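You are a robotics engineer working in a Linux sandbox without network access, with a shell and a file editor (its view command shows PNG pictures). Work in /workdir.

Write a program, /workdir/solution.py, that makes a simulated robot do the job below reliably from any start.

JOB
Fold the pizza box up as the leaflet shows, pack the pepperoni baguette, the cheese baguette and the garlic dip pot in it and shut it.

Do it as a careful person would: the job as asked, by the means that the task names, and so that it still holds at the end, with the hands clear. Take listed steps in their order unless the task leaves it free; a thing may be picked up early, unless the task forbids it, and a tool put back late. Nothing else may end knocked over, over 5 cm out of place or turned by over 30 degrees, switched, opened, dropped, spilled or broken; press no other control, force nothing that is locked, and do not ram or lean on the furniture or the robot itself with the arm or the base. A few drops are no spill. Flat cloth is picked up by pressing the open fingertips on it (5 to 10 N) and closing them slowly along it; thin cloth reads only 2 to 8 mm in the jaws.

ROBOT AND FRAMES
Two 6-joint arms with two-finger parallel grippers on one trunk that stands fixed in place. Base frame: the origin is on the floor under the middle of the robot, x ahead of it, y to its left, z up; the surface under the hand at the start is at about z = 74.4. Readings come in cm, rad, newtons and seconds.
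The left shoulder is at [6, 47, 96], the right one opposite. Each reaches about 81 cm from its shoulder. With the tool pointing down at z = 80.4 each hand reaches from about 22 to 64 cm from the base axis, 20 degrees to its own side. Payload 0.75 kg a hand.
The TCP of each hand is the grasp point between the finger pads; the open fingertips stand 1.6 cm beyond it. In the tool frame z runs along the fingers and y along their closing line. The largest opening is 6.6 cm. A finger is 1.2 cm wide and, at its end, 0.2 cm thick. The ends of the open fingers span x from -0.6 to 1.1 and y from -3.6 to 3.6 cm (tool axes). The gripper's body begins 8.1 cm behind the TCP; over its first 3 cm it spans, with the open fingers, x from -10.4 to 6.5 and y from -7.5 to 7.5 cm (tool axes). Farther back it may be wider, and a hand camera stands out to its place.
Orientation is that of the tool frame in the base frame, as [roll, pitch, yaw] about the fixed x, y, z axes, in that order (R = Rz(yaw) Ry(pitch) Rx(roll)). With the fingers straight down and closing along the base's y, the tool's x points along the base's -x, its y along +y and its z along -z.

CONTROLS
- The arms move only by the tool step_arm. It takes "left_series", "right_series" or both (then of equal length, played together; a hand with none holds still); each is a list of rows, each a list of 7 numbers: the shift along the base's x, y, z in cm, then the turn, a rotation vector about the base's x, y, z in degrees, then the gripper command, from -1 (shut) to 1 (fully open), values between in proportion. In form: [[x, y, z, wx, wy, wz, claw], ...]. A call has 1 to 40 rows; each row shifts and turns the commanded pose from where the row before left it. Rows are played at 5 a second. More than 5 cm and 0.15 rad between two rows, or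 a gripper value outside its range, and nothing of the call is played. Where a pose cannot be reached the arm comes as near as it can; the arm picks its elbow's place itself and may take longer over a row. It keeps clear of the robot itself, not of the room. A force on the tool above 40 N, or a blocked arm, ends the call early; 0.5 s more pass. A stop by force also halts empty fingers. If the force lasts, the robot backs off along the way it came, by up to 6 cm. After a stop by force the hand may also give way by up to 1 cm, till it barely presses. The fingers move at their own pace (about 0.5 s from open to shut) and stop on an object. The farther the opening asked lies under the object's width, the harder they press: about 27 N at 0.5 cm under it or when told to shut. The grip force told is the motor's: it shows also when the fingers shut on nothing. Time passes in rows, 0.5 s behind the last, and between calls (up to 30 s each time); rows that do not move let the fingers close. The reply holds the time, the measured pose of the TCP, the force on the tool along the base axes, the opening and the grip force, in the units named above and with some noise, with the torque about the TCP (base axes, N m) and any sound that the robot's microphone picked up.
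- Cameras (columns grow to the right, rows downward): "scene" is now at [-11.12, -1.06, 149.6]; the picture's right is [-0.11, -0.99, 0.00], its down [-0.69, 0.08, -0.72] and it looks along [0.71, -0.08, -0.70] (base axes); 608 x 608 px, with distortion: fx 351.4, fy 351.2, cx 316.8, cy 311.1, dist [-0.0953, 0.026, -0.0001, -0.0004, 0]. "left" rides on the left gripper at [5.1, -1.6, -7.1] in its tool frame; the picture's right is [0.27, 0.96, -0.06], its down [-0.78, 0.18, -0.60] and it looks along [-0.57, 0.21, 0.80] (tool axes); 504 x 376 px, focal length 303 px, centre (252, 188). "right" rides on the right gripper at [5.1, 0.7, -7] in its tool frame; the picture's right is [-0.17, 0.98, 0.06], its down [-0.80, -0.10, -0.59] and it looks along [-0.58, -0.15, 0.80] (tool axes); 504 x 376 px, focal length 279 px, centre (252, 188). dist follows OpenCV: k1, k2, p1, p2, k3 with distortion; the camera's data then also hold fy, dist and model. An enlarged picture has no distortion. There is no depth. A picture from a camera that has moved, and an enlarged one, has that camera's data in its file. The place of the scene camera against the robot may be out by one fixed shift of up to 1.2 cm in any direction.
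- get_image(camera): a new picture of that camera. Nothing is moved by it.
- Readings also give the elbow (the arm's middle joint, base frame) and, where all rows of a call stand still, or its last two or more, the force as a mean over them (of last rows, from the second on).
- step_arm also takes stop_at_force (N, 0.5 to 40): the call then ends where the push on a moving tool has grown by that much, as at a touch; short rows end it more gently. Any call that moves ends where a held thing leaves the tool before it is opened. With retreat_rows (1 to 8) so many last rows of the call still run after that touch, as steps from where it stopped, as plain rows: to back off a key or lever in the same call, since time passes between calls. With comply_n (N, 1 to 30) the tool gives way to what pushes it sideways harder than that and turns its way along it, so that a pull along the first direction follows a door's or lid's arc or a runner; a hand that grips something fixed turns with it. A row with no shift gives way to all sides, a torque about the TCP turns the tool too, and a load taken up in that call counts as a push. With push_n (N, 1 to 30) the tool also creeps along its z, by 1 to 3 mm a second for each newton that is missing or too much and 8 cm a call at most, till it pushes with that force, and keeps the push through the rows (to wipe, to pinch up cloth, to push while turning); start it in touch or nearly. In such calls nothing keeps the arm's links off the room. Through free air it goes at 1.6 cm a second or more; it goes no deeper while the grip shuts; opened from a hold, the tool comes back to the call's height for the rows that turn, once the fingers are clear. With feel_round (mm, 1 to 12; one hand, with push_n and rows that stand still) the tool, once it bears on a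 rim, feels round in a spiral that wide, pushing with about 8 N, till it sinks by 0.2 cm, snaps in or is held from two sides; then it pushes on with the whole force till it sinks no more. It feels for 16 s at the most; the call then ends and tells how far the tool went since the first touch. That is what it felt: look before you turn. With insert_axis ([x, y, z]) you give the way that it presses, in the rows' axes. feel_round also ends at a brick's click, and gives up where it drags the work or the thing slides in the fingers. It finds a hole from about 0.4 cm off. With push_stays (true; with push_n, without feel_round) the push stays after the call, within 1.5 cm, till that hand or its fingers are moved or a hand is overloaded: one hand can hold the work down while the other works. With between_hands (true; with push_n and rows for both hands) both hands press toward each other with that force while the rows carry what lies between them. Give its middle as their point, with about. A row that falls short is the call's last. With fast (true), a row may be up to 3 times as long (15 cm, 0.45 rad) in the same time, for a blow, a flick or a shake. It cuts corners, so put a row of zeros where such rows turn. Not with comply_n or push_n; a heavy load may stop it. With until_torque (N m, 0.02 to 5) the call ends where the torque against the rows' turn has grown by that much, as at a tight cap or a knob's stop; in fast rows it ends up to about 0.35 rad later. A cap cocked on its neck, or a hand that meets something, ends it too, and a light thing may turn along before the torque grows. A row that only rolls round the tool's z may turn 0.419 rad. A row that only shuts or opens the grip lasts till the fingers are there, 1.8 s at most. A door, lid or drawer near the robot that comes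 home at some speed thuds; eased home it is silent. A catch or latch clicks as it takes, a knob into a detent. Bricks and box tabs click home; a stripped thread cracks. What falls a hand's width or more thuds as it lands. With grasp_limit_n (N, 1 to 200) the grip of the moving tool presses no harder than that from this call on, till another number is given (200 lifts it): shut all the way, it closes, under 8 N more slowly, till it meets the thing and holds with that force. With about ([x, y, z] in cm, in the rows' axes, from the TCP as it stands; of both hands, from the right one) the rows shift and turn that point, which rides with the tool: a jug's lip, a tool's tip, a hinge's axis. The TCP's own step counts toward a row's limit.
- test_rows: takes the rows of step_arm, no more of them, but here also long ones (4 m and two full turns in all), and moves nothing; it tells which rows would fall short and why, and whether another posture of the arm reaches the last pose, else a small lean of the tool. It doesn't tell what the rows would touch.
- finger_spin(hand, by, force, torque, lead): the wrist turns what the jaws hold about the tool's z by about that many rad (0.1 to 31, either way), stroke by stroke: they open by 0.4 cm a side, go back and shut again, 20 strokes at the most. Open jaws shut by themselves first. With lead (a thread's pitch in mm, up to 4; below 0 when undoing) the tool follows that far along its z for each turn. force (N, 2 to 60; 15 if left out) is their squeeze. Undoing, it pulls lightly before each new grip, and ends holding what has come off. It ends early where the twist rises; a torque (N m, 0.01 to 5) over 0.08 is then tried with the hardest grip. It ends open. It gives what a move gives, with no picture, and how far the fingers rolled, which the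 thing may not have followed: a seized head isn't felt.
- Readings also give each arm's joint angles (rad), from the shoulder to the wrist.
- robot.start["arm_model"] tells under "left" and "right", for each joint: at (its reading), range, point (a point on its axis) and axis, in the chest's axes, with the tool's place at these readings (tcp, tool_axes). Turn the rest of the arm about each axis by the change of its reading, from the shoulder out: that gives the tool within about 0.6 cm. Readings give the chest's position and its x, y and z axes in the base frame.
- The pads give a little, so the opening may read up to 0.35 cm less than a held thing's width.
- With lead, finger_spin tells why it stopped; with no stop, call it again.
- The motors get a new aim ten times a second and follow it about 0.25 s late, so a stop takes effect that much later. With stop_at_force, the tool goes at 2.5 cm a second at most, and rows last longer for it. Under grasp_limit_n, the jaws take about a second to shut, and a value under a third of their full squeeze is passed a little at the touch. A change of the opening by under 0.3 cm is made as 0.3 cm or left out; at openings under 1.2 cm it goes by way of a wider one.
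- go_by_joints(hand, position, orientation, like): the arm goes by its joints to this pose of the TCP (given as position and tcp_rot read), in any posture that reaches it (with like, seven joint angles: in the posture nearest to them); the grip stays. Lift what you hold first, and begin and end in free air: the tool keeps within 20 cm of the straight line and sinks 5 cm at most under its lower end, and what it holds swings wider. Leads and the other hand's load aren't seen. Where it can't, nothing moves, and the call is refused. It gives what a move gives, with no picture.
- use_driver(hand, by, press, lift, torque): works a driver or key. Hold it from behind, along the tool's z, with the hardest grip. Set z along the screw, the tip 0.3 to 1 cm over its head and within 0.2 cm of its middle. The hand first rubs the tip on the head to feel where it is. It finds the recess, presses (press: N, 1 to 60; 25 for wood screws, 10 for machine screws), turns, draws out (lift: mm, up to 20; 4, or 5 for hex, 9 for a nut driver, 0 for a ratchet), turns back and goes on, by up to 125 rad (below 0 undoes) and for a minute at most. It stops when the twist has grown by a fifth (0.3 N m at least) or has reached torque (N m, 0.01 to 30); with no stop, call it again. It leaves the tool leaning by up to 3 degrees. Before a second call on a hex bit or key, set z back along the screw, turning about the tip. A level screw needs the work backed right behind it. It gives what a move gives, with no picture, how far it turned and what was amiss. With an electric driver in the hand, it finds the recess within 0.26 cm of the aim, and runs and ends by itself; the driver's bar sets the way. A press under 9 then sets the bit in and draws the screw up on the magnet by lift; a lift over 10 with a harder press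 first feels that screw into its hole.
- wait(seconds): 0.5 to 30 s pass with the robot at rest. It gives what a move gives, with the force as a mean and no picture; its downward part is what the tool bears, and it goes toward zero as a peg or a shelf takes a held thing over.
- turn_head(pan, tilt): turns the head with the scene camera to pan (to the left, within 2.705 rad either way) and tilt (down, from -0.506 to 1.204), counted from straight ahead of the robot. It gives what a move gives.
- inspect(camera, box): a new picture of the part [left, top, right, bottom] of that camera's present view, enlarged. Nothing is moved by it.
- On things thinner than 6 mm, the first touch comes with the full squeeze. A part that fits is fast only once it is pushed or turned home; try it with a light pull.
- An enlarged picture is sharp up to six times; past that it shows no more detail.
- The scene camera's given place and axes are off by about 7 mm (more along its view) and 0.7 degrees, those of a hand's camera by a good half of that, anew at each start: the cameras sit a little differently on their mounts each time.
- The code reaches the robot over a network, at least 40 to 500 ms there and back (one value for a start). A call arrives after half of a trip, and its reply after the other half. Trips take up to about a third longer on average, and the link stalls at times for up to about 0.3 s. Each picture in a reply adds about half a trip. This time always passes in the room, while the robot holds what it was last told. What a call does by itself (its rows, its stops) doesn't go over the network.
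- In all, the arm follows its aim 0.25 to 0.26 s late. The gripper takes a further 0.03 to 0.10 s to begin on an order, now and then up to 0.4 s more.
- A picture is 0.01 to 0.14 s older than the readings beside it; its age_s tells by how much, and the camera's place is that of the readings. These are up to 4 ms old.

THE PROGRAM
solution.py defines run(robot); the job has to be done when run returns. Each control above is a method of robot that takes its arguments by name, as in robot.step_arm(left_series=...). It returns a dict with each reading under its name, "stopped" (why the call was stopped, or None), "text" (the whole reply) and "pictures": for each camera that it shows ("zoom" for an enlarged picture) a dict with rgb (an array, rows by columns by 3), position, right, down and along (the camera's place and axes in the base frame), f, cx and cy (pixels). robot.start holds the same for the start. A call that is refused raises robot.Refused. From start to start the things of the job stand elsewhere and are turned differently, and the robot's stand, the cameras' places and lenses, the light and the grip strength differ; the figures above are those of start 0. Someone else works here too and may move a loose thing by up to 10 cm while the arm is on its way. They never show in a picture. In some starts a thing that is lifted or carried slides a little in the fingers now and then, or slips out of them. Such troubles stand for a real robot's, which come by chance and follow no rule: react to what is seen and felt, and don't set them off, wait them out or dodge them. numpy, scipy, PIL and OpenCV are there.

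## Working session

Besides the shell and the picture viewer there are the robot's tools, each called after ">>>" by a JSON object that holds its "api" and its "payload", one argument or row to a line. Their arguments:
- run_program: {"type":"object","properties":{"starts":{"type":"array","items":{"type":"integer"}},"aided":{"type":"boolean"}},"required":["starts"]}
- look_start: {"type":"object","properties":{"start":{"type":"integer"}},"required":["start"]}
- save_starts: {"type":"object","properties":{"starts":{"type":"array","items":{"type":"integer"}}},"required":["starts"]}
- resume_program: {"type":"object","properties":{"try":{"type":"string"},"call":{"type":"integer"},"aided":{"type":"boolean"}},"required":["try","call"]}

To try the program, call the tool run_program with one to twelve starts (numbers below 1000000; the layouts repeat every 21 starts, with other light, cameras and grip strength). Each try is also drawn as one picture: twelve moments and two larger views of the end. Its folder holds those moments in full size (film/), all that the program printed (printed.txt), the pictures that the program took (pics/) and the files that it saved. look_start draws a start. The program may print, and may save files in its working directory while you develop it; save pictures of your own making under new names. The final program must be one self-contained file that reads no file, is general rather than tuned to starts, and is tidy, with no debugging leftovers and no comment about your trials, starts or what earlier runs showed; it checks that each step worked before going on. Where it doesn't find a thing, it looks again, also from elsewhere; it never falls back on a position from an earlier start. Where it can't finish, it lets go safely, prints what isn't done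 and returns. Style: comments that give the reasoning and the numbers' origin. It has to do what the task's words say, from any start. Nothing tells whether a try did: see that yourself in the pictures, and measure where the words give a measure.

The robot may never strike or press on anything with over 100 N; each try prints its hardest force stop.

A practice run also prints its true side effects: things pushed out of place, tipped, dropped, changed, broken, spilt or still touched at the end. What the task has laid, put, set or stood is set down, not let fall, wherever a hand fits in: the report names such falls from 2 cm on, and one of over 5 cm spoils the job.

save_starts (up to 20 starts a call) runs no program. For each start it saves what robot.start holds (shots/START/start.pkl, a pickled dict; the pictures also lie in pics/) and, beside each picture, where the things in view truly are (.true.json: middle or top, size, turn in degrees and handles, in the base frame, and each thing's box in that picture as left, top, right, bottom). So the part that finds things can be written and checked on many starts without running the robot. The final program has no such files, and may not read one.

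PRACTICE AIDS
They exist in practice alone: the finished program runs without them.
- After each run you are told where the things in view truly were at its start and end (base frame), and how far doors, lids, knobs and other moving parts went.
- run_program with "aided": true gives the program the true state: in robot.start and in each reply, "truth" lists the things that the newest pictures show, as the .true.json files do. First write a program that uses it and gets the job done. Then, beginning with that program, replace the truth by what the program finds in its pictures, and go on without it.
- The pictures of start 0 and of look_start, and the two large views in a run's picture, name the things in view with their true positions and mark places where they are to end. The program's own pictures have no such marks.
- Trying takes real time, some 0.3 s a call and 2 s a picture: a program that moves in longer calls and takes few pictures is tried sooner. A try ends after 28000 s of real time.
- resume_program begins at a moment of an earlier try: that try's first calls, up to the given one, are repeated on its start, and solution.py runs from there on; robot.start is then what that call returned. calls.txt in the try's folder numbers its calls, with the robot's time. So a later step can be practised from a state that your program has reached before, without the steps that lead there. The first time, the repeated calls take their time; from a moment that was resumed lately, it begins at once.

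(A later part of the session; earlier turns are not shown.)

```bash
cd /workdir && cat src/d_rig.py
```

```text
# ------------------------------------------------- moving in the box's frame

# A pose of a hand in the box frame. `point` is the place of one fingertip (finger = -1 or 1
# along the attitude's y) or of their middle (0), `push` the force that the hand is to exert,
# and `shut` has the jaws squeeze while what they hold keeps them `width` apart.
Spot = namedtuple("Spot", "point attitude width finger push shut", defaults=(0, (0, 0, 0), False))

# Corners of the hand from its fingertips (tool axes): the finger rail, the bracket, the camera, the wrist.
HULL = np.array([(x, y, z) for z in (-9.6, -12.6)
                 for x, y in ((2, 7.5), (2, -7.5), (-2, 7.5), (-2, -7.5), (2, 0), (-6, 0), (-10.6, 2), (-10.6, -2))]
                + [(6.3, 2.5, -8), (6.3, -2.5, -8), (0, 0, -17), (0, 0, -21.5)])
# The robot's deck ends at x = 17.7 and z = 83.3; its own guard wants 3.5 cm more.
DECK_X, DECK_Z = 21.2, 86.8
DOWN = np.diag([-1.0, 1.0, -1.0])


def jaws_x(lean=0.0, yaw=0.0, tilt=0.0):
    """Jaws closing along the box's x; with lean > 0 the fingers point toward the lid's end."""
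    return turn(Z, yaw) @ turn(Y, tilt) @ turn(X, lean) @ np.array([Y, X, -Z]).T


def jaws_y(lean=0.0, tilt=0.0):
    """Jaws closing along the box's y; with tilt < 0 the fingers point away from the robot."""
    return turn(X, lean) @ turn(Y, tilt) @ DOWN


def between(lower, upper, push=(0, 0, 0)):
    """The spot that has a fingertip at each of two points, the second nearer to the lid's end."""
    _, y, z = np.subtract(upper, lower)
    return Spot(np.asarray(lower, float), jaws_y(np.degrees(np.arctan2(z, y))), np.hypot(y, z), -1, push)


class Rig:
    """The robot, with what it has found out about its arms, its camera and the box."""

    def __init__(self, robot):
        self.robot = robot
        self.arms = [Arm(hand) for hand in HANDS]
        self.box = self.overview = self.table = None
        self.engaged = []               # the hands at the box, in the order of their coming
        self.camera_tilt = np.eye(3)    # turns the scene camera's given axes to its true ones
        self.untouched = False          # no hand has gone to the box since the last look at it
        self.clicks = 0
        self.take(robot.start)
        for arm in self.arms:
            arm.relax()

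    @property
    def front(self):
        """The arm at the end of the front wall."""
        return self.arms[self.box.lid_side > 0]

    @property
    def rear(self):
        """The arm at the end of the lid."""
        return self.arms[self.box.lid_side < 0]

    def fold(self, crease):
        return self.box.angles[crease]

    def take(self, reply):
        for arm in self.arms:
            arm.read(reply)
        self.clicks += str(reply.get("heard")).count("click")
        return reply

    def wait(self, seconds):
        self.take(self.robot.wait(seconds=seconds))

    def play(self, *paths, **options):
        """Play the paths together; tell whether they ran to their end."""
        series = {path.arm.name + "_series": path.arm.rows(path.samples) for path in paths}
        count = max(map(len, series.values()))
        for rows in series.values():
            rows += [[0.0] * 6 + rows[-1][6:]] * (count - len(rows))
        for first in range(0, count, 40):
            reply = self.take(self.robot.step_arm(
                **{name: rows[first:first + 40] for name, rows in series.items()}, **options))
            if reply["stopped"] or any("out of reach" in key for key in reply):
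                for arm in self.arms:
                    push = arm.push
                    if arm.name + "_series" in series:
                        arm.relax()
                    elif reply["stopped"] and push.any():
                        # A stop takes the force off the holding hand as well.
                        arm.relax()
                        self.play(Path(arm).to(push=push, rows=3))
                return False
        return True

    def pose(self, spot, flip):
        """A spot as a sample of a path in the room."""
        tip = self.box.place(spot.point - spot.finger * spot.width / 2 * spot.attitude[:, 1])
        axes = self.box.basis @ spot.attitude * (flip, flip * self.box.lid_side, 1)
        return tip, axes, 0.0 if spot.shut else spot.width, self.box.basis @ spot.push

    def spot(self, arm, finger=0):
        """Where the hand is aimed now, with the opening that it has."""
        attitude = self.box.basis.T @ arm.aim[1] * (arm.flip, arm.flip * self.box.lid_side, 1)
        return Spot(self.box.local(arm.aim[0]) + finger * arm.opening / 2 * attitude[:, 1], attitude,
                    arm.opening, finger, arm.push @ self.box.basis, arm.width == 0)

    def miss(self, arm, spot):
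        """How far the hand is from a spot."""
        return np.linalg.norm(arm.pose()[0] - self.pose(spot, arm.flip)[0])

    def strain(self, arm, tip, axes, floor=1.7, walls=None):
        """By about how many cm a pose overstretches the arm or brings the hand too near to something."""
        q, hull = arm.joints(tip, axes), tip + HULL @ axes.T
        ground = self.box.origin[2]
        if walls is not None:
            ground = np.where(cdist(hull[:, :2], walls[:, :2]) < 2.5, walls[:, 2], ground).max(1)
        other_tip, other_axes = self.arms[arm is self.arms[0]].pose()
        stretch = np.linalg.norm(hull[-1] - arm.errors[6:9] - SHOULDER[arm.name])
        return np.maximum([
            # As the arm straightens, its joints' friction reads as ever more force and sets off stops.
            0.05 * (stretch - 54), stretch - 58.5, 20 * (q[1] - 1.18),
            # With the hand in line with the forearm, the wrist would have to spin.
            10 * (0.35 - q[4]), 10 * (q[4] - 2.1), 10 * (abs(q[3]) - 2.9), 10 * (abs(q[5]) - 2.75),
            np.minimum(DECK_X + arm.errors[6] - hull[:, 0], DECK_Z + arm.errors[8] - hull[:, 2]).max(),
            (ground + floor - hull[:, 2]).max(),
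            3.7 - cdist(hull, other_tip + HULL @ other_axes.T).min()], 0).sum()

    def choose(self, arm, way, *choices, flips=(1, -1), walls=None):
        """The arguments, one of each list of choices (best first), for which the arm can follow way(*arguments)."""
        best = np.inf, None, None
        for ranks in sorted(product(*(range(len(options)) for options in choices)), key=sum):
            if 0.2 * sum(ranks) >= best[0]:
                break
            arguments = [options[rank] for options, rank in zip(choices, ranks)]
            for flip in flips:
                poses = [self.pose(spot, flip)[:2] for spot in way(*arguments)]
                # Other things being equal, the bracket stays off the far side, where the leaflet stands.
                farthest = max(self.box.local(tip + HULL @ axes.T)[:, 0].max() for tip, axes in poses)
                cost = (3 * max(self.strain(arm, *pose, walls=walls) for pose in poses) + 0.2 * sum(ranks)
                        + 0.02 * np.clip(farthest - 15, 0, 10) + 0.01 * abs(arm.joints(*poses[0])[5]))
                if cost < best[0]:
                    best = cost, arguments, flip
        arm.flip = best[2]
        return best[1]

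    def go(self, arm, *spots, step=0.8, rows=1, fresh=True, **options):
        """Go through the spots; if fresh, from where the hand is measured to be, which makes up for its lag."""
        if fresh:
            arm.carry_on()
        path = Path(arm)
        for spot in spots:
            path.to(*self.pose(spot, arm.flip), step=step, rows=rows)
        return self.play(path, **options)

    def settle(self, arm, spot, within=0.25):
        """Go to a spot, and correct until the hand is there."""
        # More than 1.5 cm is not the arm's lag: something is in the way, and is not to be forced.
        for _ in range(3):
            if not self.go(arm, spot, step=0.6) or not within < self.miss(arm, spot) < 1.5:
                break
        if self.miss(arm, spot) > within + 0.7:
            raise Retry(f"the {arm.name} hand does not get to its place")

    def travel(self, arm, tip, axes, width, height):
        """Rise to a height over the table, and swing over to above a pose."""
        level = self.box.origin[2] + height
        arm.relax()
        path = Path(arm)
        if path.tip[2] < level:
            path.to([*path.tip[:2], level])
        self.play(path.swing(np.array([*tip[:2], max(level, tip[2])]), axes, width))

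    def approach(self, arm, spot, height=11.0):
        """Come down on a spot from above."""
        tip, axes, width, _ = self.pose(spot, arm.flip)
        self.travel(arm, tip, axes, width, height)
        if self.untouched and not self.box_is_there():
            raise Retry("the box is no longer where it was seen")
        self.untouched = False
        self.engaged += [arm] * (arm not in self.engaged)
        self.go(arm, spot, step=1.5)
        if self.miss(arm, spot) > 1.2:
            raise Retry(f"the {arm.name} hand does not get to its place")

    def bear_down(self, arm, push):
        """With the fingers resting lightly on something, press on it."""
        arm.relax()
        self.play(Path(arm).to(push=self.box.basis @ push, rows=2))

    def hold(self, arm, x, y, leans, width=4.0, push=(0, 0, -15)):
        """Press the card on the table. The hand leans back toward its own arm, out of the other's way."""
        own = 1 if arm is self.front else -1

        def way(lean, yaw):
            return [Spot((x, y, z), jaws_x(own * lean, -own * yaw), width) for z in (2, 0.6)]

        above, on = way(*self.choose(arm, way, leans, (0, 10, 20, 30)))
        self.approach(arm, above)
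        self.go(arm, on, on._replace(push=(0, 0, -6)), step=0.5, rows=2)
        self.bear_down(arm, push)

    def pinch(self, arm, spot, thickness=CARD):
        """Shut the jaws at a spot and make sure that they hold card; the pads give by about 0.1 cm."""
        self.settle(arm, spot)
        self.go(arm, spot._replace(shut=True), rows=4)
        if not 0.08 < arm.opening < thickness + 0.4:
            raise Retry(f"the {arm.name} hand has not got the card")

    def withdraw(self, arm, width=None, back=0.0, up=7.0):
        """Take the force off, open, and draw back along the fingers and upward."""
        arm.relax()
        path = Path(arm).to(rows=2).to(width=width, rows=3)
        self.play(path.to(path.tip - back * path.axes[:, 2] + up * Z, step=1.5), grasp_limit_n=200)
        self.engaged = [other for other in self.engaged if other is not arm]

    def park(self):
        """Let go, and take the hands out to the sides, where they hide nothing from the scene camera."""
        for arm in self.engaged[::-1]:
            self.withdraw(arm, width=min(arm.opening + 2, OPEN) if arm.width == 0 else None, back=1, up=6)
        level = np.vstack(self.box.corners())[:, 2].max() + 6 if self.box else 0
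        paths = []
        for arm, s in zip(self.arms, (1, -1)):
            rest = np.array([28, s * 58, 99])
            arm.relax()
            path = Path(arm)
            if np.linalg.norm(path.tip - rest) > 5:
                paths.append(path.to([*path.tip[:2], max(path.tip[2], level, 87)]).swing(rest, DOWN))
        if paths:
            self.play(*paths)

    def picture(self, camera):
        picture = Picture(self.robot.get_image(camera=camera)["pictures"][camera])
        return picture.seen_from(picture.position, self.camera_tilt @ picture.axes) if camera == "scene" else picture

    def close_up(self, margin=16):
        """An enlarged picture of the box, with room round it for any panel that may still lie flat."""
        flat = Box(self.box.origin, self.box.yaw, self.box.lid_side)
        return self.enlarged(np.vstack(self.box.corners() + flat.corners()), margin)

    def enlarged(self, points, margin=0):
        pixels = self.overview.project(points)
        corners = np.clip([pixels.min(0) - margin, pixels.max(0) + margin], 0, self.overview.light.shape[::-1])
        picture = Picture(self.robot.inspect(camera="scene", box=corners.astype(int).ravel().tolist())["pictures"]["zoom"])
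        return picture.seen_from(picture.position, self.camera_tilt @ picture.axes)

    def box_is_there(self):
        return fit_box(self.close_up(), self.box, (3,))[0] > 0.4

    def expect(self, angles):
        self.box = self.box.moved(angles=angles)

    def survey(self, *groups):
        """Measure where the box lies. Each group maps creases to the folds that they may have."""
        for attempt in range(3):
            picture, box = self.close_up(16 + 50 * attempt), self.box
            if attempt:
                box = search(picture, box, range(-24 * attempt, 24 * attempt + 1, 2), 14)
            box = fit_box(picture, box, (14, 7, 4))[1]
            for group in groups:
                box = likeliest(picture, [box.moved(angles=zip(group, folds)) for folds in product(*group.values())])
            fit, box = fit_box(picture, box, (6, 3, 3))
            if fit > 0.6:
                self.box, self.untouched = box, True
                return
        raise Failed("the box cannot be made out")

    def step_back(self, *groups):
        """Take the hands away and see what has come of their work."""
        self.park()
        self.survey(*(() if self.untouched else groups))

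    def make_room_for(self, move):
        """Drag the box to where a move can be made, unless it goes nearly as well where the box lies."""
        for _ in range(4):
            self.table = Table(self.picture("scene"), self.box)
            goal = best_place(self, move)
            if goal is self.box:
                return
            self.attempt(partial(drag_box, goal=goal))

    def attempt(self, move, *groups):
        """Make a move and look; tell whether the move went through to its end."""
        try:
            move(self)
            through = True
        except Retry as trouble:
            print(f"Letting go and looking again: {trouble}.")
            through = False
        self.step_back(*groups)
        return through

    def perform(self, move, *groups):
        self.make_room_for(move)
        return self.attempt(move, *groups)

    def until(self, crease, least, move, *groups, tries=4, before=None):
        """Repeat a move till the crease is seen to rest at `least` degrees or more."""
        for _ in range(tries):
            if self.fold(crease) >= least:
                return
            if before:
                before(self)
            self.perform(move, *groups)
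        if self.fold(crease) < least:
            raise Failed(f"the {crease} stays at {self.fold(crease):.0f} degrees")
```

```bash
cd /workdir; cat dev/wrap.py
```

```text
# ======== development wrapper
import pickle,sys,os,time as _t,traceback
np.set_printoptions(precision=2,suppress=True,linewidth=250)
_SH={'left side':'sL','right side':'sR','left front ear':'feL','right front ear':'feR','left back ear':'beL','right back ear':'beR','front wall':'fw','wall top':'top','inner wall':'in','back wall':'bw','lid':'lid','left lid wing':'wL','right lid wing':'wR','lid flap':'flap'}
_MINE={'sL':'near side','sR':'far side','feL':'near front ear','feR':'far front ear','beL':'near back ear','beR':'far back ear','fw':'front wall','top':'top strip','in':'inner wall','bw':'back wall','lid':'lid','wL':'near wing','wR':'far wing','flap':'flap'}
def _log(*a,f='log.txt'):
    for g in {f,'v.txt'}: print(*a,file=open(g,'a'))
def _where():
    f=sys._getframe(); 
    while f and (f.f_code.co_name.startswith(('_','<')) or hasattr(Rig,f.f_code.co_name)): f=f.f_back
    return f.f_code.co_name
class _Proxy:
    def __init__(s,r): s.r=r; s.start=r.start; s.Refused=r.Refused; s.n=0; s.T={}; s.shown={}; s.note(r.start); s.rig=None
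    def note(s,r):
        s.time=r.get('time',s.__dict__.get('time',0))
        for t in r.get('truth') or []:
            n='cuplid' if t['name']=='lid' else t['name'].replace('pizza box ',''); s.T[_SH.get(n,n)]=t
    def angles(s):
        sw=(lambda n:n.translate(str.maketrans('LR','RL'))) if s.rig.box.lid_side<0 else (lambda n:n)
        return {n:s.T[sw(n)]['now'] for n in _MINE if sw(n) in s.T}
    def __getattr__(s,name):
        def _call(**k):
            r=getattr(s.r,name)(**k); s.n+=1; s.note(r)
            for key in r:
                if 'reach' in key or key=='heard' or (key=='stopped' and r[key]): _log('   !',s.n,_where(),key[:10],str(r[key])[:85])
            return r
        return _call
def _wrap(name,before=None,after=None):
    f=getattr(Rig,name)
    def _g(self,*a,**k):
        if type(self) is Rehearsal: return f(self,*a,**k)
        _P.rig=self
        if before: before(self,*a,**k)
        r=f(self,*a,**k)
        if after: after(self,r,*a,**k)
        return r
    setattr(Rig,name,_g)
def _save(rig): pickle.dump((([a.__dict__ for a in rig.arms],rig.box and (rig.box.origin,rig.box.yaw,rig.box.lid_side,rig.box.angles),rig.camera_tilt),_P.step),open(f'st{_P.n}.pkl','wb'))
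def _attempt(rig,move,*g,**k):
    _save(rig); _log(f'@{_P.n} t={_P.time:.0f}',getattr(move,'func',move).__name__,*['%g,%g,%g'%(*v.origin[:2],v.yaw) if isinstance(v,Box) else (v.centre.round(1),round(v.yaw),round(v.width,1).item()) if isinstance(v,Food) else '' if isinstance(v,tuple) else v for v in getattr(move,'keywords',{}).values()])
def _off(b,t):
    if not t: return []
    d=b.origin[:2]-t['centre'][:2]; d0=_P.shown.setdefault('d0',d)
    return ['POSERR',d-d0] if np.linalg.norm(d-d0)>.3 else []
def _new(n,v):
    r=abs(_P.shown.get('w'+n,1e3)-v)>4; _P.shown['w'+n]=v; return r
def _surveyed(rig,r,*groups,**k):
    b=rig.box; t=_P.T.get('pizza box'); A=_P.angles(); names=[n for g in groups for n in g]+['back wall']*(_P.step==4)
    _log('   =',b.origin[:2].round(1),'%.0f'%b.yaw,*_off(b,t),*[f"{n}={b.angles[m]:.0f}"+(f"({A[n]:.0f})" if n in A else '') for n,m in _MINE.items() if m in names or (abs(b.angles[m]-A.get(n,b.angles[m]))>8 and _new(n,A[n]))],'p%d'%max(int(f.split('_')[0]) for f in os.listdir('pics')))
def _went(rig,r,arm,*spots,**k):
    A=_P.angles(); t=_P.T.get('pizza box'); b=rig.box
    if t: A.update(x=t['centre'][0]*10,y=t['centre'][1]*10,yaw=t['yaw'],tilt=t['tilt'])
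    ch={n:v for n,v in A.items() if abs(v-_P.shown.get(n,0))>1.4}; _P.shown.update(ch)
    _log('     ',_P.n,_where()[:12],arm.name[0],np.round(spots[-1].point,1),'e',((arm.pose()[0]-rig.pose(spots[-1],arm.flip)[0])@b.basis).round(1),'F',(arm.force@b.basis).astype(int),'w%.1f'%arm.opening,*[f'{n}={v:.0f}' for n,v in ch.items()],f='v.txt')
def _chose(rig,r,arm,way,*c,**k):
    st=max(rig.strain(arm,*rig.pose(s,arm.flip)[:2],walls=k.get('walls')) for s in way(*r))
    _log('     chose',_where(),arm.name[0],r,arm.flip,'strain %.1f'%st,f='log.txt' if st>.5 else 'v.txt')
_wrap('attempt',_attempt); _wrap('survey',None,_surveyed); _wrap('go',None,_went); _wrap('choose',None,_chose)
_wrap('bear_down',None,lambda rig,r,arm,push:_log('      press',arm.name[0],rig.box.local(arm.pose()[0]),f='v.txt'))
_cal=calibrate
def calibrate(hand,shots):
    e,fit=_cal(hand,shots); _log('cal',hand,len(shots),'%.2f'%fit,np.degrees(e[:6]).round(1),e[6:12].round(1)); return e,fit
_lfb=look_for_blank
def look_for_blank(rig):
    _lfb(rig); _save(rig)
    thirds=[rig.enlarged(np.array(list(product((18,82),(y,y+50),rig.box.origin[2:])))) for y in (-75,15)]
    _log('food',*['%d,%d:%.1f/%.2f'%(*rig.box.place([*f.centre,0])[:2],f.width,f.colour) for w in (POT,CHEESE) for f in find_food(thirds,rig.box,w)])
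_print=print
def print(*a,**k):
    if 'file' in k: _print(*a,**k)
    else: _log('   #',*a)
_run=run; _STEPS=['set_up','fold_sides','fold_ears','fold_front','fold_lid_edges','pack','shut']
def run(robot):
    global _P
    _P=_Proxy(robot); first=0; state=None
    if RESUME:
        state,first=pickle.load(open(f'/workdir/runs/{RESUME[0]}/st{RESUME[1]}.pkl','rb')); _P.n=RESUME[1]; _P.start=_P.wait(seconds=.5)
    def _mk(i,f):
        def _step(rig):
            _P.rig=rig; _P.step=i
            if i==0 and state: [a.__dict__.update(d) for a,d in zip(rig.arms,state[0])]; rig.box=Box(*state[1]); rig.camera_tilt=state[2]; rig.overview=rig.picture('scene')
            if i>=first and i<=LAST: _save(rig); _log(f'@{_P.n} STEP',f.__name__); f(rig)
        return _step
    for i,n in enumerate(_STEPS): globals()[n]=_mk(i,globals()[n])
    try: _run(_P)
    except Exception: _log(traceback.format_exc()[-900:])
    _log('END',_P.n,'t=%.0f'%_P.time,*([f'{n}={v:.0f}' for n,v in _P.angles().items()] if _P.rig.box else []))
```

```bash
cd /workdir && cat src/b_box.py | head -120; cat src/d_setup.py
```

```text
# ------------------------------------------------------------------- the box

# The box frame lies on the table under the middle of the base: x runs away from
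# the robot, y toward the lid. Where the lid lies to the right it is a mirrored
# frame, so the same moves serve with the hands' parts swapped.
NEAR, FAR = -1, 1
WHICH = {NEAR: "near", FAR: "far"}
# Measures (cm) of the blank, taken from enlarged pictures of it lying flat.
CARD = 0.3
SIDE_X, WING_X, EAR_Y, WALL_Y, LID_Y, FLAP_Y = 10.17, 9.7, 10.33, 10.66, 15.45, 35.74
WALL, STRIP, LID, WING = 4.8, 0.69, 20.3, 4.0


def blank():
    """The panels: name -> (parent, a point of its crease, the way it extends, its outline)."""
    def whole(half):
        return half + [(-x, y) for x, y in half[::-1]]

    panels = {
        "base": (None, (0, 0), Y, whole([(SIDE_X, -WALL_Y), (SIDE_X, WALL_Y)])),
        "front wall": ("base", (0, -WALL_Y), -Y, whole([(10.25, -15.46), (10.25, -WALL_Y)])),
        "top strip": ("front wall", (0, -15.46), -Y, whole([(9.9, -16.15), (9.9, -15.46)])),
        "inner wall": ("top strip", (0, -16.15), -Y, whole(
            [(3.75, -20.65), (4.0, -20.95), (7.15, -20.95), (7.4, -20.65), (9.6, -20.65), (9.9, -16.15)])),
        "back wall": ("base", (0, WALL_Y), Y, whole([(10.25, WALL_Y), (10.25, LID_Y)])),
        "lid": ("back wall", (0, LID_Y), Y, whole([(9.85, LID_Y), (9.85, FLAP_Y)])),
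        "flap": ("lid", (0, FLAP_Y), Y, whole([(9.3, FLAP_Y), (8.1, 39.75)])),
    }
    for s, which in WHICH.items():
        for name, parent, (x, y), outward, outline in (
                ("side", "base", (SIDE_X, 0), s * X,
                 [(SIDE_X, -EAR_Y), (14.97, -EAR_Y), (14.97, EAR_Y), (SIDE_X, EAR_Y)]),
                ("front ear", f"{which} side", (0, -EAR_Y), -Y,
                 [(10.45, -16.25), (13.75, -16.25), (14.8, -14.25), (14.8, -EAR_Y), (10.45, -EAR_Y)]),
                ("back ear", f"{which} side", (0, EAR_Y), Y,
                 [(10.45, EAR_Y), (14.8, EAR_Y), (14.8, 13.8), (13.75, 15.8), (10.45, 15.8)]),
                ("wing", "lid", (WING_X, 0), s * X, [(WING_X, 15.95), (10.6, 16.2), (11.45, 16.8), (12.45, 18.05),
                                                     (13.7, 20.4), (13.7, 33.5), (WING_X, 35.1)])):
            panels[f"{which} {name}"] = parent, (s * x, y), outward, [(s * u, v) for u, v in outline[::s]]
    return panels


def rim_samples(spacing=0.5):
    """Points along all outlines of the flat blank: panel's number, place, outward direction, cut or creased."""
    samples = []
    for number, (name, (*_, outline)) in enumerate(PANELS.items()):
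        creases = [panel[1:3] for other, panel in PANELS.items() if panel[0] and name in (other, panel[0])]
        corners = np.c_[outline, np.zeros(len(outline))]
        for a, b in zip(corners, np.roll(corners, -1, 0)):
            cut = all(abs((np.array([a, b]) - (*point, 0)) @ outward).max() > 0.2 for point, outward in creases)
            count = int(np.linalg.norm(b - a) / spacing)
            samples += [(number, a + (i + 0.5) / count * (b - a), unit(np.cross(b - a, Z)), cut) for i in range(count)]
    return [np.array(column) for column in zip(*samples)]


PANELS = blank()
CREASES = list(PANELS)[1:]
RIM_PANEL, RIM_POINT, RIM_OUTWARD, RIM_CUT = rim_samples()


def rising(outward, degrees):
    """The way a panel extends once it is folded by this much; 90 more gives its inner face's normal."""
    return outward * np.cos(np.radians(degrees)) + Z * np.sin(np.radians(degrees))


def on_card(crease, outward, *links, off=0.0):
    """The point that is reached from a crease over (fold, length) links, `off` from the card on its outside."""
    point, total = np.array([*crease, CARD / 2]), 0
    for degrees, length in links:
        total += degrees
        point = point + length * rising(outward, total)
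    return point - off * rising(outward, total + 90)


class Box:
    """Where the box lies and how far each crease is folded (degrees)."""

    def __init__(self, origin, yaw, lid_side, angles=None):
        self.origin, self.yaw, self.lid_side = np.asarray(origin, float), yaw, lid_side
        self.basis = turn(Z, yaw) @ np.diag([1.0, lid_side, 1.0])
        self.angles = angles or dict.fromkeys(CREASES, 0.0)

    def moved(self, shift=(0, 0, 0), yaw=0.0, angles=()):
        return Box(self.origin + shift, self.yaw + yaw, self.lid_side, {**self.angles, **dict(angles)})

    def apart(self, other):
        """How far the card has to go, at most, to lie where another box lies."""
        ends = [(0, -21, 0), (0, 40, 0)]
        return np.linalg.norm(self.place(ends) - other.place(ends), axis=1).max()

    def place(self, points):
        return np.asarray(points, float) @ self.basis.T + self.origin

    def local(self, points):
        return (np.asarray(points, float) - self.origin) @ self.basis

    def frames(self):
        """For each panel, the matrix and shift that take a point of the flat blank to the room."""
        frames = {"base": (self.basis, self.origin + Z * CARD / 2)}
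        for name in CREASES:
            parent, crease, (x, y, _), _ = PANELS[name]
            matrix, shift = frames[parent]
            folded = matrix @ turn((y, -x, 0), self.angles[name])
            frames[name] = folded, shift + (matrix - folded)[:, :2] @ crease
        return [np.array(column) for column in zip(*frames.values())]

    def rim(self):
        """The rim samples in the room: place (in the middle of the card), outward direction, panel's normal."""
        matrix, shift = (part[RIM_PANEL] for part in self.frames())
        return (np.einsum("nij,nj->ni", matrix, RIM_POINT) + shift,
                np.einsum("nij,nj->ni", matrix, RIM_OUTWARD), matrix[:, :, 2])

    def corners(self):
        """For each panel, the corners of both its faces in the room."""
        return [np.array([(x, y, z * CARD / 2) for x, y in panel[3] for z in (-1, 1)]) @ matrix.T + shift
                for panel, matrix, shift in zip(PANELS.values(), *self.frames())]


# ---------------------------------------------------------------- setting up

# A hand's camera from the fingertips, and its line of sight (tool axes), near enough for aiming it.
CAMERA, GAZE = np.array([4.9, 0, -8.6]), unit([-0.58, 0, 0.8])


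def look_for_blank(rig):
    """Find the blank, and by it the table's height and the true tilt of the scene camera."""
    rig.park()
    for pan, tilt in ((0, 0.95), (0.3, 0.85), (-0.3, 0.85)):
        rig.take(rig.robot.turn_head(pan=pan, tilt=tilt))
        rig.overview = rig.picture("scene")
        fit, rig.box = find_blank(rig.overview)
        if fit > 0.5:
            fit, rig.box, camera_tilt = fit_blank(rig.close_up(), rig.box, (15, 8, 4, 3, 3))
            if fit > 0.6:
                rig.camera_tilt = camera_tilt
                return
    raise Failed("the flat box is not to be seen")


def viewpoint(rig, arm, attitude, height):
    """The spot from which the hand's camera has most of the blank's outline in view, near edges counting more."""
    outline = rig.box.rim()[0][RIM_CUT]

    def worth(spot):
        tip, axes = rig.pose(spot, arm.flip)[:2]
        rays = (outline - tip) @ axes - CAMERA
        distances = np.linalg.norm(rays, axis=1)
        # The camera sees about 35 degrees to each side.
        return ((rays @ GAZE > 0.82 * distances) / distances).sum() - 10 * rig.strain(arm, tip, axes, floor=7)

    return max((Spot((x, y, height), attitude, OPEN) for x in range(-15, 7, 3) for y in range(-27, 46, 3)), key=worth)


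def calibrate_arm(rig, arm, shots):
    """Measure where an arm truly is, in the attitudes that it will work in; the pictures add to `shots`."""
    own = 1 if arm is rig.front else -1
    for _ in range(3):
        box, new = rig.box, []
        for jaws, lean, arm.flip, height in (
                (jaws_y, 5, -1, 15), (jaws_y, 45, -1, 10), (jaws_x, 45, own, 14), (jaws_x, 15, own, 9),
                (jaws_y, 45, 1, 14), (jaws_y, 0, 1, 9), (jaws_x, 20, -own, 12)):
            rig.travel(arm, *rig.pose(viewpoint(rig, arm, jaws(own * lean), height), arm.flip)[:3], height)
            rig.wait(0.5)
            new.append((rig.picture(arm.name), arm.q, box))
        rig.step_back()
        # The pictures are worthless if someone has moved the blank meanwhile.
        if rig.box.apart(box) < 0.8:
            shots += new
            arm.errors, fit = calibrate(arm.name, shots)
            if fit > 0.5:
                return
    raise Failed(f"the {arm.name} hand's camera does not make out the box")


def set_up(rig):
    """Find the blank, measure the arms against it, and bring it to where both of them reach."""
    look_for_blank(rig)
    shots = {arm: [] for arm in rig.arms}
    for arm in rig.arms:
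        calibrate_arm(rig, arm, shots[arm])
    found = rig.box
    rig.make_room_for(raise_ear)
    if rig.box.apart(found) > 9:
        for arm in rig.arms:
            calibrate_arm(rig, arm, shots[arm])


# ----------------------------------------------------------- placing the box
#
# The shoulders are 94 cm apart and the deck is in the way below them, so each move
# can be made only within a hand's breadth of some place, and not all at the same one.

class Rehearsal(Rig):
    """Goes through a move in thought, and keeps the worst that the hands would meet (cm)."""

    def __init__(self, rig, box, move):
        vars(self).update(vars(rig), arms=[copy.copy(arm) for arm in rig.arms], box=box, engaged=[], untouched=False)
        self.worst = dict.fromkeys(self.arms, 0.0)
        with suppress(Retry):
            move(self)

    def play(self, *paths, **options):
        for path in paths:
            arm, (tip, axes, width, push) = path.arm, path.samples[-1]
            arm.q, arm.aim, arm.width, arm.opening, arm.push = arm.joints(tip, axes), (tip, axes), width, max(width, CARD), push
            hand = np.vstack([tip + np.outer((-0.5, 0.5), width * axes[:, 1]), tip + HULL @ axes.T])
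            # The tray and the pot are less than 3 cm high.
            low = hand[:, 2] < self.box.origin[2] + 3.5
            room, inside = self.table.at(hand)
            pressing = push[2] < -5 and tip[2] < self.box.origin[2] + 1
            self.worst[arm] = max(self.worst[arm], self.strain(arm, tip, axes) + np.max(1.5 - room[low], initial=0)
                                  + 3 * pressing * max(1.3 - inside[:2].min(), 0))
        return True

    def go(self, arm, *spots, **options):
        return all(self.play(Path(arm).to(*self.pose(spot, arm.flip), step=99)) for spot in spots)

    def miss(self, arm, spot):
        return 0

    def travel(self, *where):
        pass

    def wait(self, seconds):
        pass


def best_place(rig, move):
    """Where to drag the box next, so that the hands reach well, press on the table, and touch no other thing."""
    here = rig.box
    rim = here.local(here.rim()[0][RIM_CUT][::3])

    def room(first, last):
        """The box's least distance from another thing on a straight way."""
        return rig.table.at(np.linspace(first.place(rim), last.place(rim), 1 if first is last else 10))[0].min()

    def drawbacks(box):
        # Most moves go best at (42, -11), square to the robot. A drag has to be worth its while.
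        off = (box.origin[0] - 42) / 8, (box.origin[1] * box.lid_side + 11) / 20, box.yaw / 24
        return ((0.8 + np.sum(np.square(off))) * (box is not here) + 0.5 * max(3 - room(box, box), 0) ** 2
                + max(7 - rig.table.at(box.origin)[1][0], 0))

    places = [Box((x, y * here.lid_side, here.origin[2]), yaw, here.lid_side, here.angles)
              for x in np.arange(37.5, 52, 1.5) for y in range(-23, 8, 2) for yaw in range(-16, 17, 4)]
    enough = min(room(here, here) - 0.5, 1)
    open_ways = sorted((box for box in places if room(here, box) >= enough), key=here.apart)
    best = np.inf, here
    for box in [here] + sorted(places, key=drawbacks):
        cost = drawbacks(box)
        if cost >= best[0]:
            break
        cost += 3 * sum(Rehearsal(rig, box, move).worst.values())
        if cost < best[0]:
            # Where something lies in the straight way, go round it by another place.
            stops = [box] if box is here or box in open_ways else (stop for stop in open_ways if room(stop, box) >= enough + 0.3)
            best = next(((cost, stop) for stop in stops), best)
    return best[1]


def drag_box(rig, goal):
    """Take the box along under the fingertips, which grip the card better than the table does.

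    To turn it they have to be far apart, but they must not flatten a panel that hovers.
    """
    start = rig.box
    if rig.fold("front wall") > 80:
        pinch_front_wall(rig)
    else:
        rig.hold(rig.front, 0, -13 if rig.fold("front wall") < 5 else -7, (15, 22, 30), width=3, push=-9 * Z)
    rig.hold(rig.rear, 0, 24 if rig.fold("back wall") < 3 else 9, (20, 30, 10, 40), width=3, push=-9 * Z)
    held = [(arm, rig.spot(arm)) for arm in rig.arms]
    # In legs of 3 cm, each from the height that the hand has then, so that no force builds up.
    legs = int(max(np.linalg.norm(goal.place(spot.point) - start.place(spot.point)) for _, spot in held) / 3) + 1
    for share in np.linspace(0, 1, legs + 1)[1:]:
        rig.box, paths = start.moved(share * (goal.origin - start.origin), share * (goal.yaw - start.yaw)), []
        for arm, spot in held:
            arm.relax()
            tip, axes, width, push = rig.pose(spot, arm.flip)
            tip[2] = arm.aim[0][2]
            # The table's friction takes half of the pressing force.
            paths.append(Path(arm).to(push=push - push[2] / 2 * unit(tip - arm.aim[0])).to(tip, axes, width, rows=5))
        rig.play(*paths)
```

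```bash
cd /workdir && grep -n "close_lid" runs/059_start2/v.txt runs/059_start14/v.txt; for s in 2 14; do awk '/close_lid/{p=1} p' runs/059_start$s/v.txt | head -60 | cut -c1-150; done; grep -n "def on_lid" -A6 src/e_fold.py
```

```text
runs/059_start2/v.txt:445:@677 t=1634 close_lid
runs/059_start14/v.txt:401:@612 t=1419 close_lid
@677 t=1634 close_lid
     chose pinch_side r [45] 1 strain 0.0
      680 pinch_side r [-10.2  -3.    5.9] e [-0.3 -0.1 -0.1] F [-2 -1  5] w3.5 sL=89 beR=88 x=409
      681 pinch_side r [-10.2  -3.    3. ] e [0.3 0.  0.1] F [-5 -2  5] w3.5
      682 pinch_side r [-10.2  -3.    3. ] e [-0.2 -0.1 -0.1] F [0 0 3] w3.5
      683 pinch_side r [-10.2  -3.    3. ] e [0.  0.1 0. ] F [-2 -2  0] w0.2
      press r [-10.03  -2.93   3.02]
     chose raise_lid l [] 1 strain 0.0
      686 raise_lid l [ 0.  38.   1.5] e [ 0.  -0.1 -0.1] F [-6  1  5] w0.0 x=411 y=-119
      687 raise_lid l [ 0.  35.   0.6] e [-0.1  0.  -0.1] F [-6  2  6] w0.0
      688 follow l [ 0 34  3] e [-0.1  0.  -0.1] F [-1  0  4] w0.0
      689 follow l [ 0.  32.5  6. ] e [ 0.3 -0.  -0. ] F [-6  1  5] w0.0 bw=17 lid=3
      690 follow l [ 0.  28.   8.5] e [-0.  -0.  -0.1] F [-5  2  6] w0.0 bw=24 lid=6
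      691 follow l [-1.  22.5  8. ] e [1.5 1.2 0.2] F [-5 13 10] w0.0 bw=26 lid=9 flap=68 x=413 y=-123
      692 follow l [-3.  17.8  6.2] e [-1.  -1.1  0.6] F [-6  6  4] w0.0 bw=34 lid=25 flap=66 x=416 y=-130 yaw=2
      693 follow l [-5.  15.   7.7] e [-0.1  0.4 -1.1] F [ 0  2 -9] w0.0 bw=41
      694 follow l [-5.  12.4  8.7] e [-0.  -0.1  0.1] F [ 0  2 -7] w0.0 bw=64
      695 follow l [-5.   9.4  8.8] e [-0.2  0.  -0.1] F [-6  8  6] w0.0 beR=89 bw=84
      697 follow l [-3.   7.1 13.2] e [ 0.  -0.1 -0. ] F [ 1  0 -8] w0.0 bw=87
      698 follow l [ 0.   4.4 16.4] e [-0.2 -0.1 -0.3] F [-9  9  3] w0.0 bw=90
      699 follow l [ 0.   2.5 15.1] e [-0.1  0.   0. ] F [-8 11  4] w0.0 lid=36
      702 follow l [ 0.   1.  12.9] e [-0.   0.   0.3] F [-7 12  4] w0.0 lid=47
      703 follow l [ 0.  -0.1 10.3] e [-0.   0.1 -0.1] F [-6 10  5] w0.0 lid=63
     chose tuck_lid_in r [] 1 strain 0.6
      706 tuck_lid_in r [  0.  -10.1  15.5] e [ 0.1 -0.1  0. ] F [12  8  0] w4.8
      707 tuck_lid_in r [  0.  -10.4  11.8] e [ 0.  -0.2  0.2] F [1 0 6] w4.8 lid=65
     chose tuck_lid_in l [45, 0] -1 strain 0.0
      710 tuck_lid_in l [ 0.  14.   3.8] e [-0.   0.1  0. ] F [-6  6  5] w5.1
      711 tuck_lid_in l [ 0.  11.3  3.8] e [-0. -0. -0.] F [-6  8  5] w5.1
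      712 tuck_lid_in r [  0.  -10.5   9.4] e [ 0.1 -0.2  0. ] F [7 2 0] w4.6 bw=86 lid=76 flap=71
      713 tuck_lid_in r [ 0.  -9.7  8.5] e [0.  0.4 0.1] F [ 2 -2  5] w4.0 lid=78 flap=97 x=413 y=-124
      714 tuck_lid_in r [ 0.  -9.1  7.9] e [-0.1  0.4  0.1] F [ 1 -2  5] w3.5 flap=110 x=411
      715 tuck_lid_in r [ 0.  -9.2  6.9] e [-0.2  0.2  0.1] F [ 2 -2  4] w3.5 lid=82 flap=106 y=-122
      716 tuck_lid_in r [ 0.  -9.3  6. ] e [-0.2  0.1 -0. ] F [ 1 -2  4] w3.5 lid=84 flap=102
      717 tuck_lid_in r [ 0.  -9.7  5.8] e [ 0.1 -0.5 -0.3] F [ 0  0 -5] w3.5 lid=86 flap=90 yaw=4
      718 tuck_lid_in r [  0.  -10.    5.8] e [ 0.1 -0.4 -0.2] F [-8 -4  3] w3.5 lid=88
      719 tuck_lid_in r [  0.  -10.3   5.8] e [-0.1  0.1 -0.1] F [-9 -5  2] w3.4 lid=91 flap=88
      720 tuck_lid_in r [  0.  -10.4   5.8] e [-0.   0.1  0. ] F [-11  -8   2] w3.8 lid=94 flap=86
   = [ 40.8 -11.3] 4 bw=88(88) lid=91(94) p768
   # The box is folded, packed and shut.
END 725 t=1787 sL=89 sR=92 feL=90 feR=90 beL=90 beR=90 fw=89 top=85 in=94 bw=88 lid=94 wL=91 wR=95 flap=86
@612 t=1419 close_lid
     chose pinch_side l [45] 1 strain 0.0
      615 pinch_side l [-10.3  -3.    5.9] e [-0.  -0.3 -0.1] F [1 0 3] w3.5
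      616 pinch_side l [-10.2  -3.    3. ] e [-0.   0.1  0.1] F [-5 -4  5] w3.5
      617 pinch_side l [-10.2  -3.    3. ] e [ 0.   0.1 -0. ] F [ 7  3 -1] w0.2 x=429
      press l [-10.24  -2.95   3.02]
     chose raise_lid r [] 1 strain 0.0
      620 raise_lid r [ 0.  38.   1.5] e [-0.  -0.1 -0. ] F [-7  1  6] w0.0 sL=89
      621 raise_lid r [ 0.  35.   0.6] e [-0.1 -0.  -0.1] F [-7  1  5] w0.0
      622 follow r [ 0 34  3] e [0.2 0.2 0. ] F [-7  1  5] w0.0
      623 follow r [ 0.  32.5  6. ] e [-0.  -0.   0.1] F [ 9  0 -9] w0.0 bw=19 lid=0
      624 follow r [ 0.  28.   8.5] e [ 0.2 -0.1 -0.1] F [-8  2  5] w0.0 bw=26 lid=3
      625 follow r [-1.  22.5  8. ] e [1.2 1.3 0.2] F [-2  9  7] w0.0 bw=29 lid=5 y=94
      626 follow r [-3.  17.8  6.2] e [-0.7 -1.1  1. ] F [-7  5  3] w0.0 bw=31 lid=33 x=431 y=99 yaw=-178
      627 follow r [-5.  15.   7.7] e [-0.1  0.5 -1.3] F [  9  -2 -11] w0.0 bw=38 lid=31
      628 follow r [-5.  12.4  8.7] e [-0.1 -0.2  0. ] F [ 0  3 -8] w0.0 bw=63
      629 follow r [-5.   9.4  8.8] e [-0.1 -0.  -0.2] F [-6  7  5] w0.0 bw=82 lid=32
      631 follow r [-3.   7.1 13.2] e [-0.1 -0.2 -0.3] F [ 0  0 -9] w0.0 bw=86 lid=30
      632 follow r [ 0.   4.4 16.4] e [-0.1 -0.  -0. ] F [-10   8   3] w0.0 bw=87
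      633 follow r [ 0.   2.5 15.1] e [ 0.  -0.1  0.2] F [-9 10  4] w0.0 bw=91 lid=37
      636 follow r [ 0.   1.  12.9] e [0.1 0.1 0. ] F [-9 10  3] w0.0 lid=49
      637 follow r [ 0.  -0.1 10.3] e [-0.1  0.  -0. ] F [-12  11   4] w0.0 lid=63
     chose tuck_lid_in l [] 1 strain 0.4
      640 tuck_lid_in l [  0.  -10.1  15.4] e [ 0.   0.1 -0. ] F [13 10  0] w4.7
      641 tuck_lid_in l [  0.  -10.3  11.7] e [-0.1 -0.1  0.2] F [1 0 5] w4.7 lid=65
     chose tuck_lid_in r [45, 0] -1 strain 0.0
      644 tuck_lid_in r [ 0.  14.   3.8] e [-0.1  0.  -0. ] F [-3  2  6] w5.0
      645 tuck_lid_in r [ 0.  11.3  3.8] e [-0.1  0.  -0.2] F [-9  7  5] w5.0
      646 tuck_lid_in r [ 0.  11.3  3.8] e [ 0.1 -0.   0. ] F [ 5 -4 -7] w5.0
      647 tuck_lid_in l [  0.  -10.4   9.3] e [ 0.  -0.2  0.1] F [12  7 -2] w4.4 bw=89 lid=73 flap=74 y=97
      648 tuck_lid_in l [ 0.  -9.7  8.5] e [-0.1  0.3  0.1] F [ 2 -1  5] w3.9 beL=91 beR=92 bw=86 lid=77 flap=93 y=93
      649 tuck_lid_in l [ 0.  -9.1  7.9] e [-0.2  0.4  0.1] F [ 1 -2  5] w3.5 flap=108 y=91
      650 tuck_lid_in l [ 0.  -9.2  6.9] e [-0.2  0.4 -0. ] F [0 0 4] w3.5 beL=89 beR=90 lid=81 flap=106 x=429
      651 tuck_lid_in l [ 0.  -9.3  6. ] e [-0.1  0.1  0.1] F [1 0 3] w3.5 lid=83 flap=98
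      652 tuck_lid_in l [ 0.  -9.7  5.8] e [ 0.2 -0.8 -0.4] F [ 0  0 -5] w3.5 bw=87 lid=86 flap=91
      653 tuck_lid_in l [  0.  -10.    5.8] e [ 0.2 -0.4 -0.2] F [-9 -7  1] w3.5 lid=88
      654 tuck_lid_in l [  0.  -10.3   5.8] e [-0.  0. -0.] F [-9 -8  1] w3.5 lid=91 flap=88
      655 tuck_lid_in l [  0.  -10.4   5.8] e [ 0.1  0.2 -0. ] F [-10 -10   1] w3.8 lid=94 flap=86
   = [42.1  9. ] 1 bw=88(88) lid=91(94) p702
   # The box is folded, packed and shut.
END 660 t=1568 sL=90 sR=91 feL=90 feR=90 beL=89 beR=90 fw=89 top=85 in=94 bw=88 lid=94 wL=94 wR=97 flap=86
292:def on_lid(wall, lid, r, off=0.0):
293-    """The point r along the lid, at these folds of the back wall and the lid."""
294-    return on_card((0, WALL_Y), Y, (wall, WALL), (lid, r), off=off)
295-
296-
297-def pinch_front_wall(rig):
298-    def way(tilt):
```

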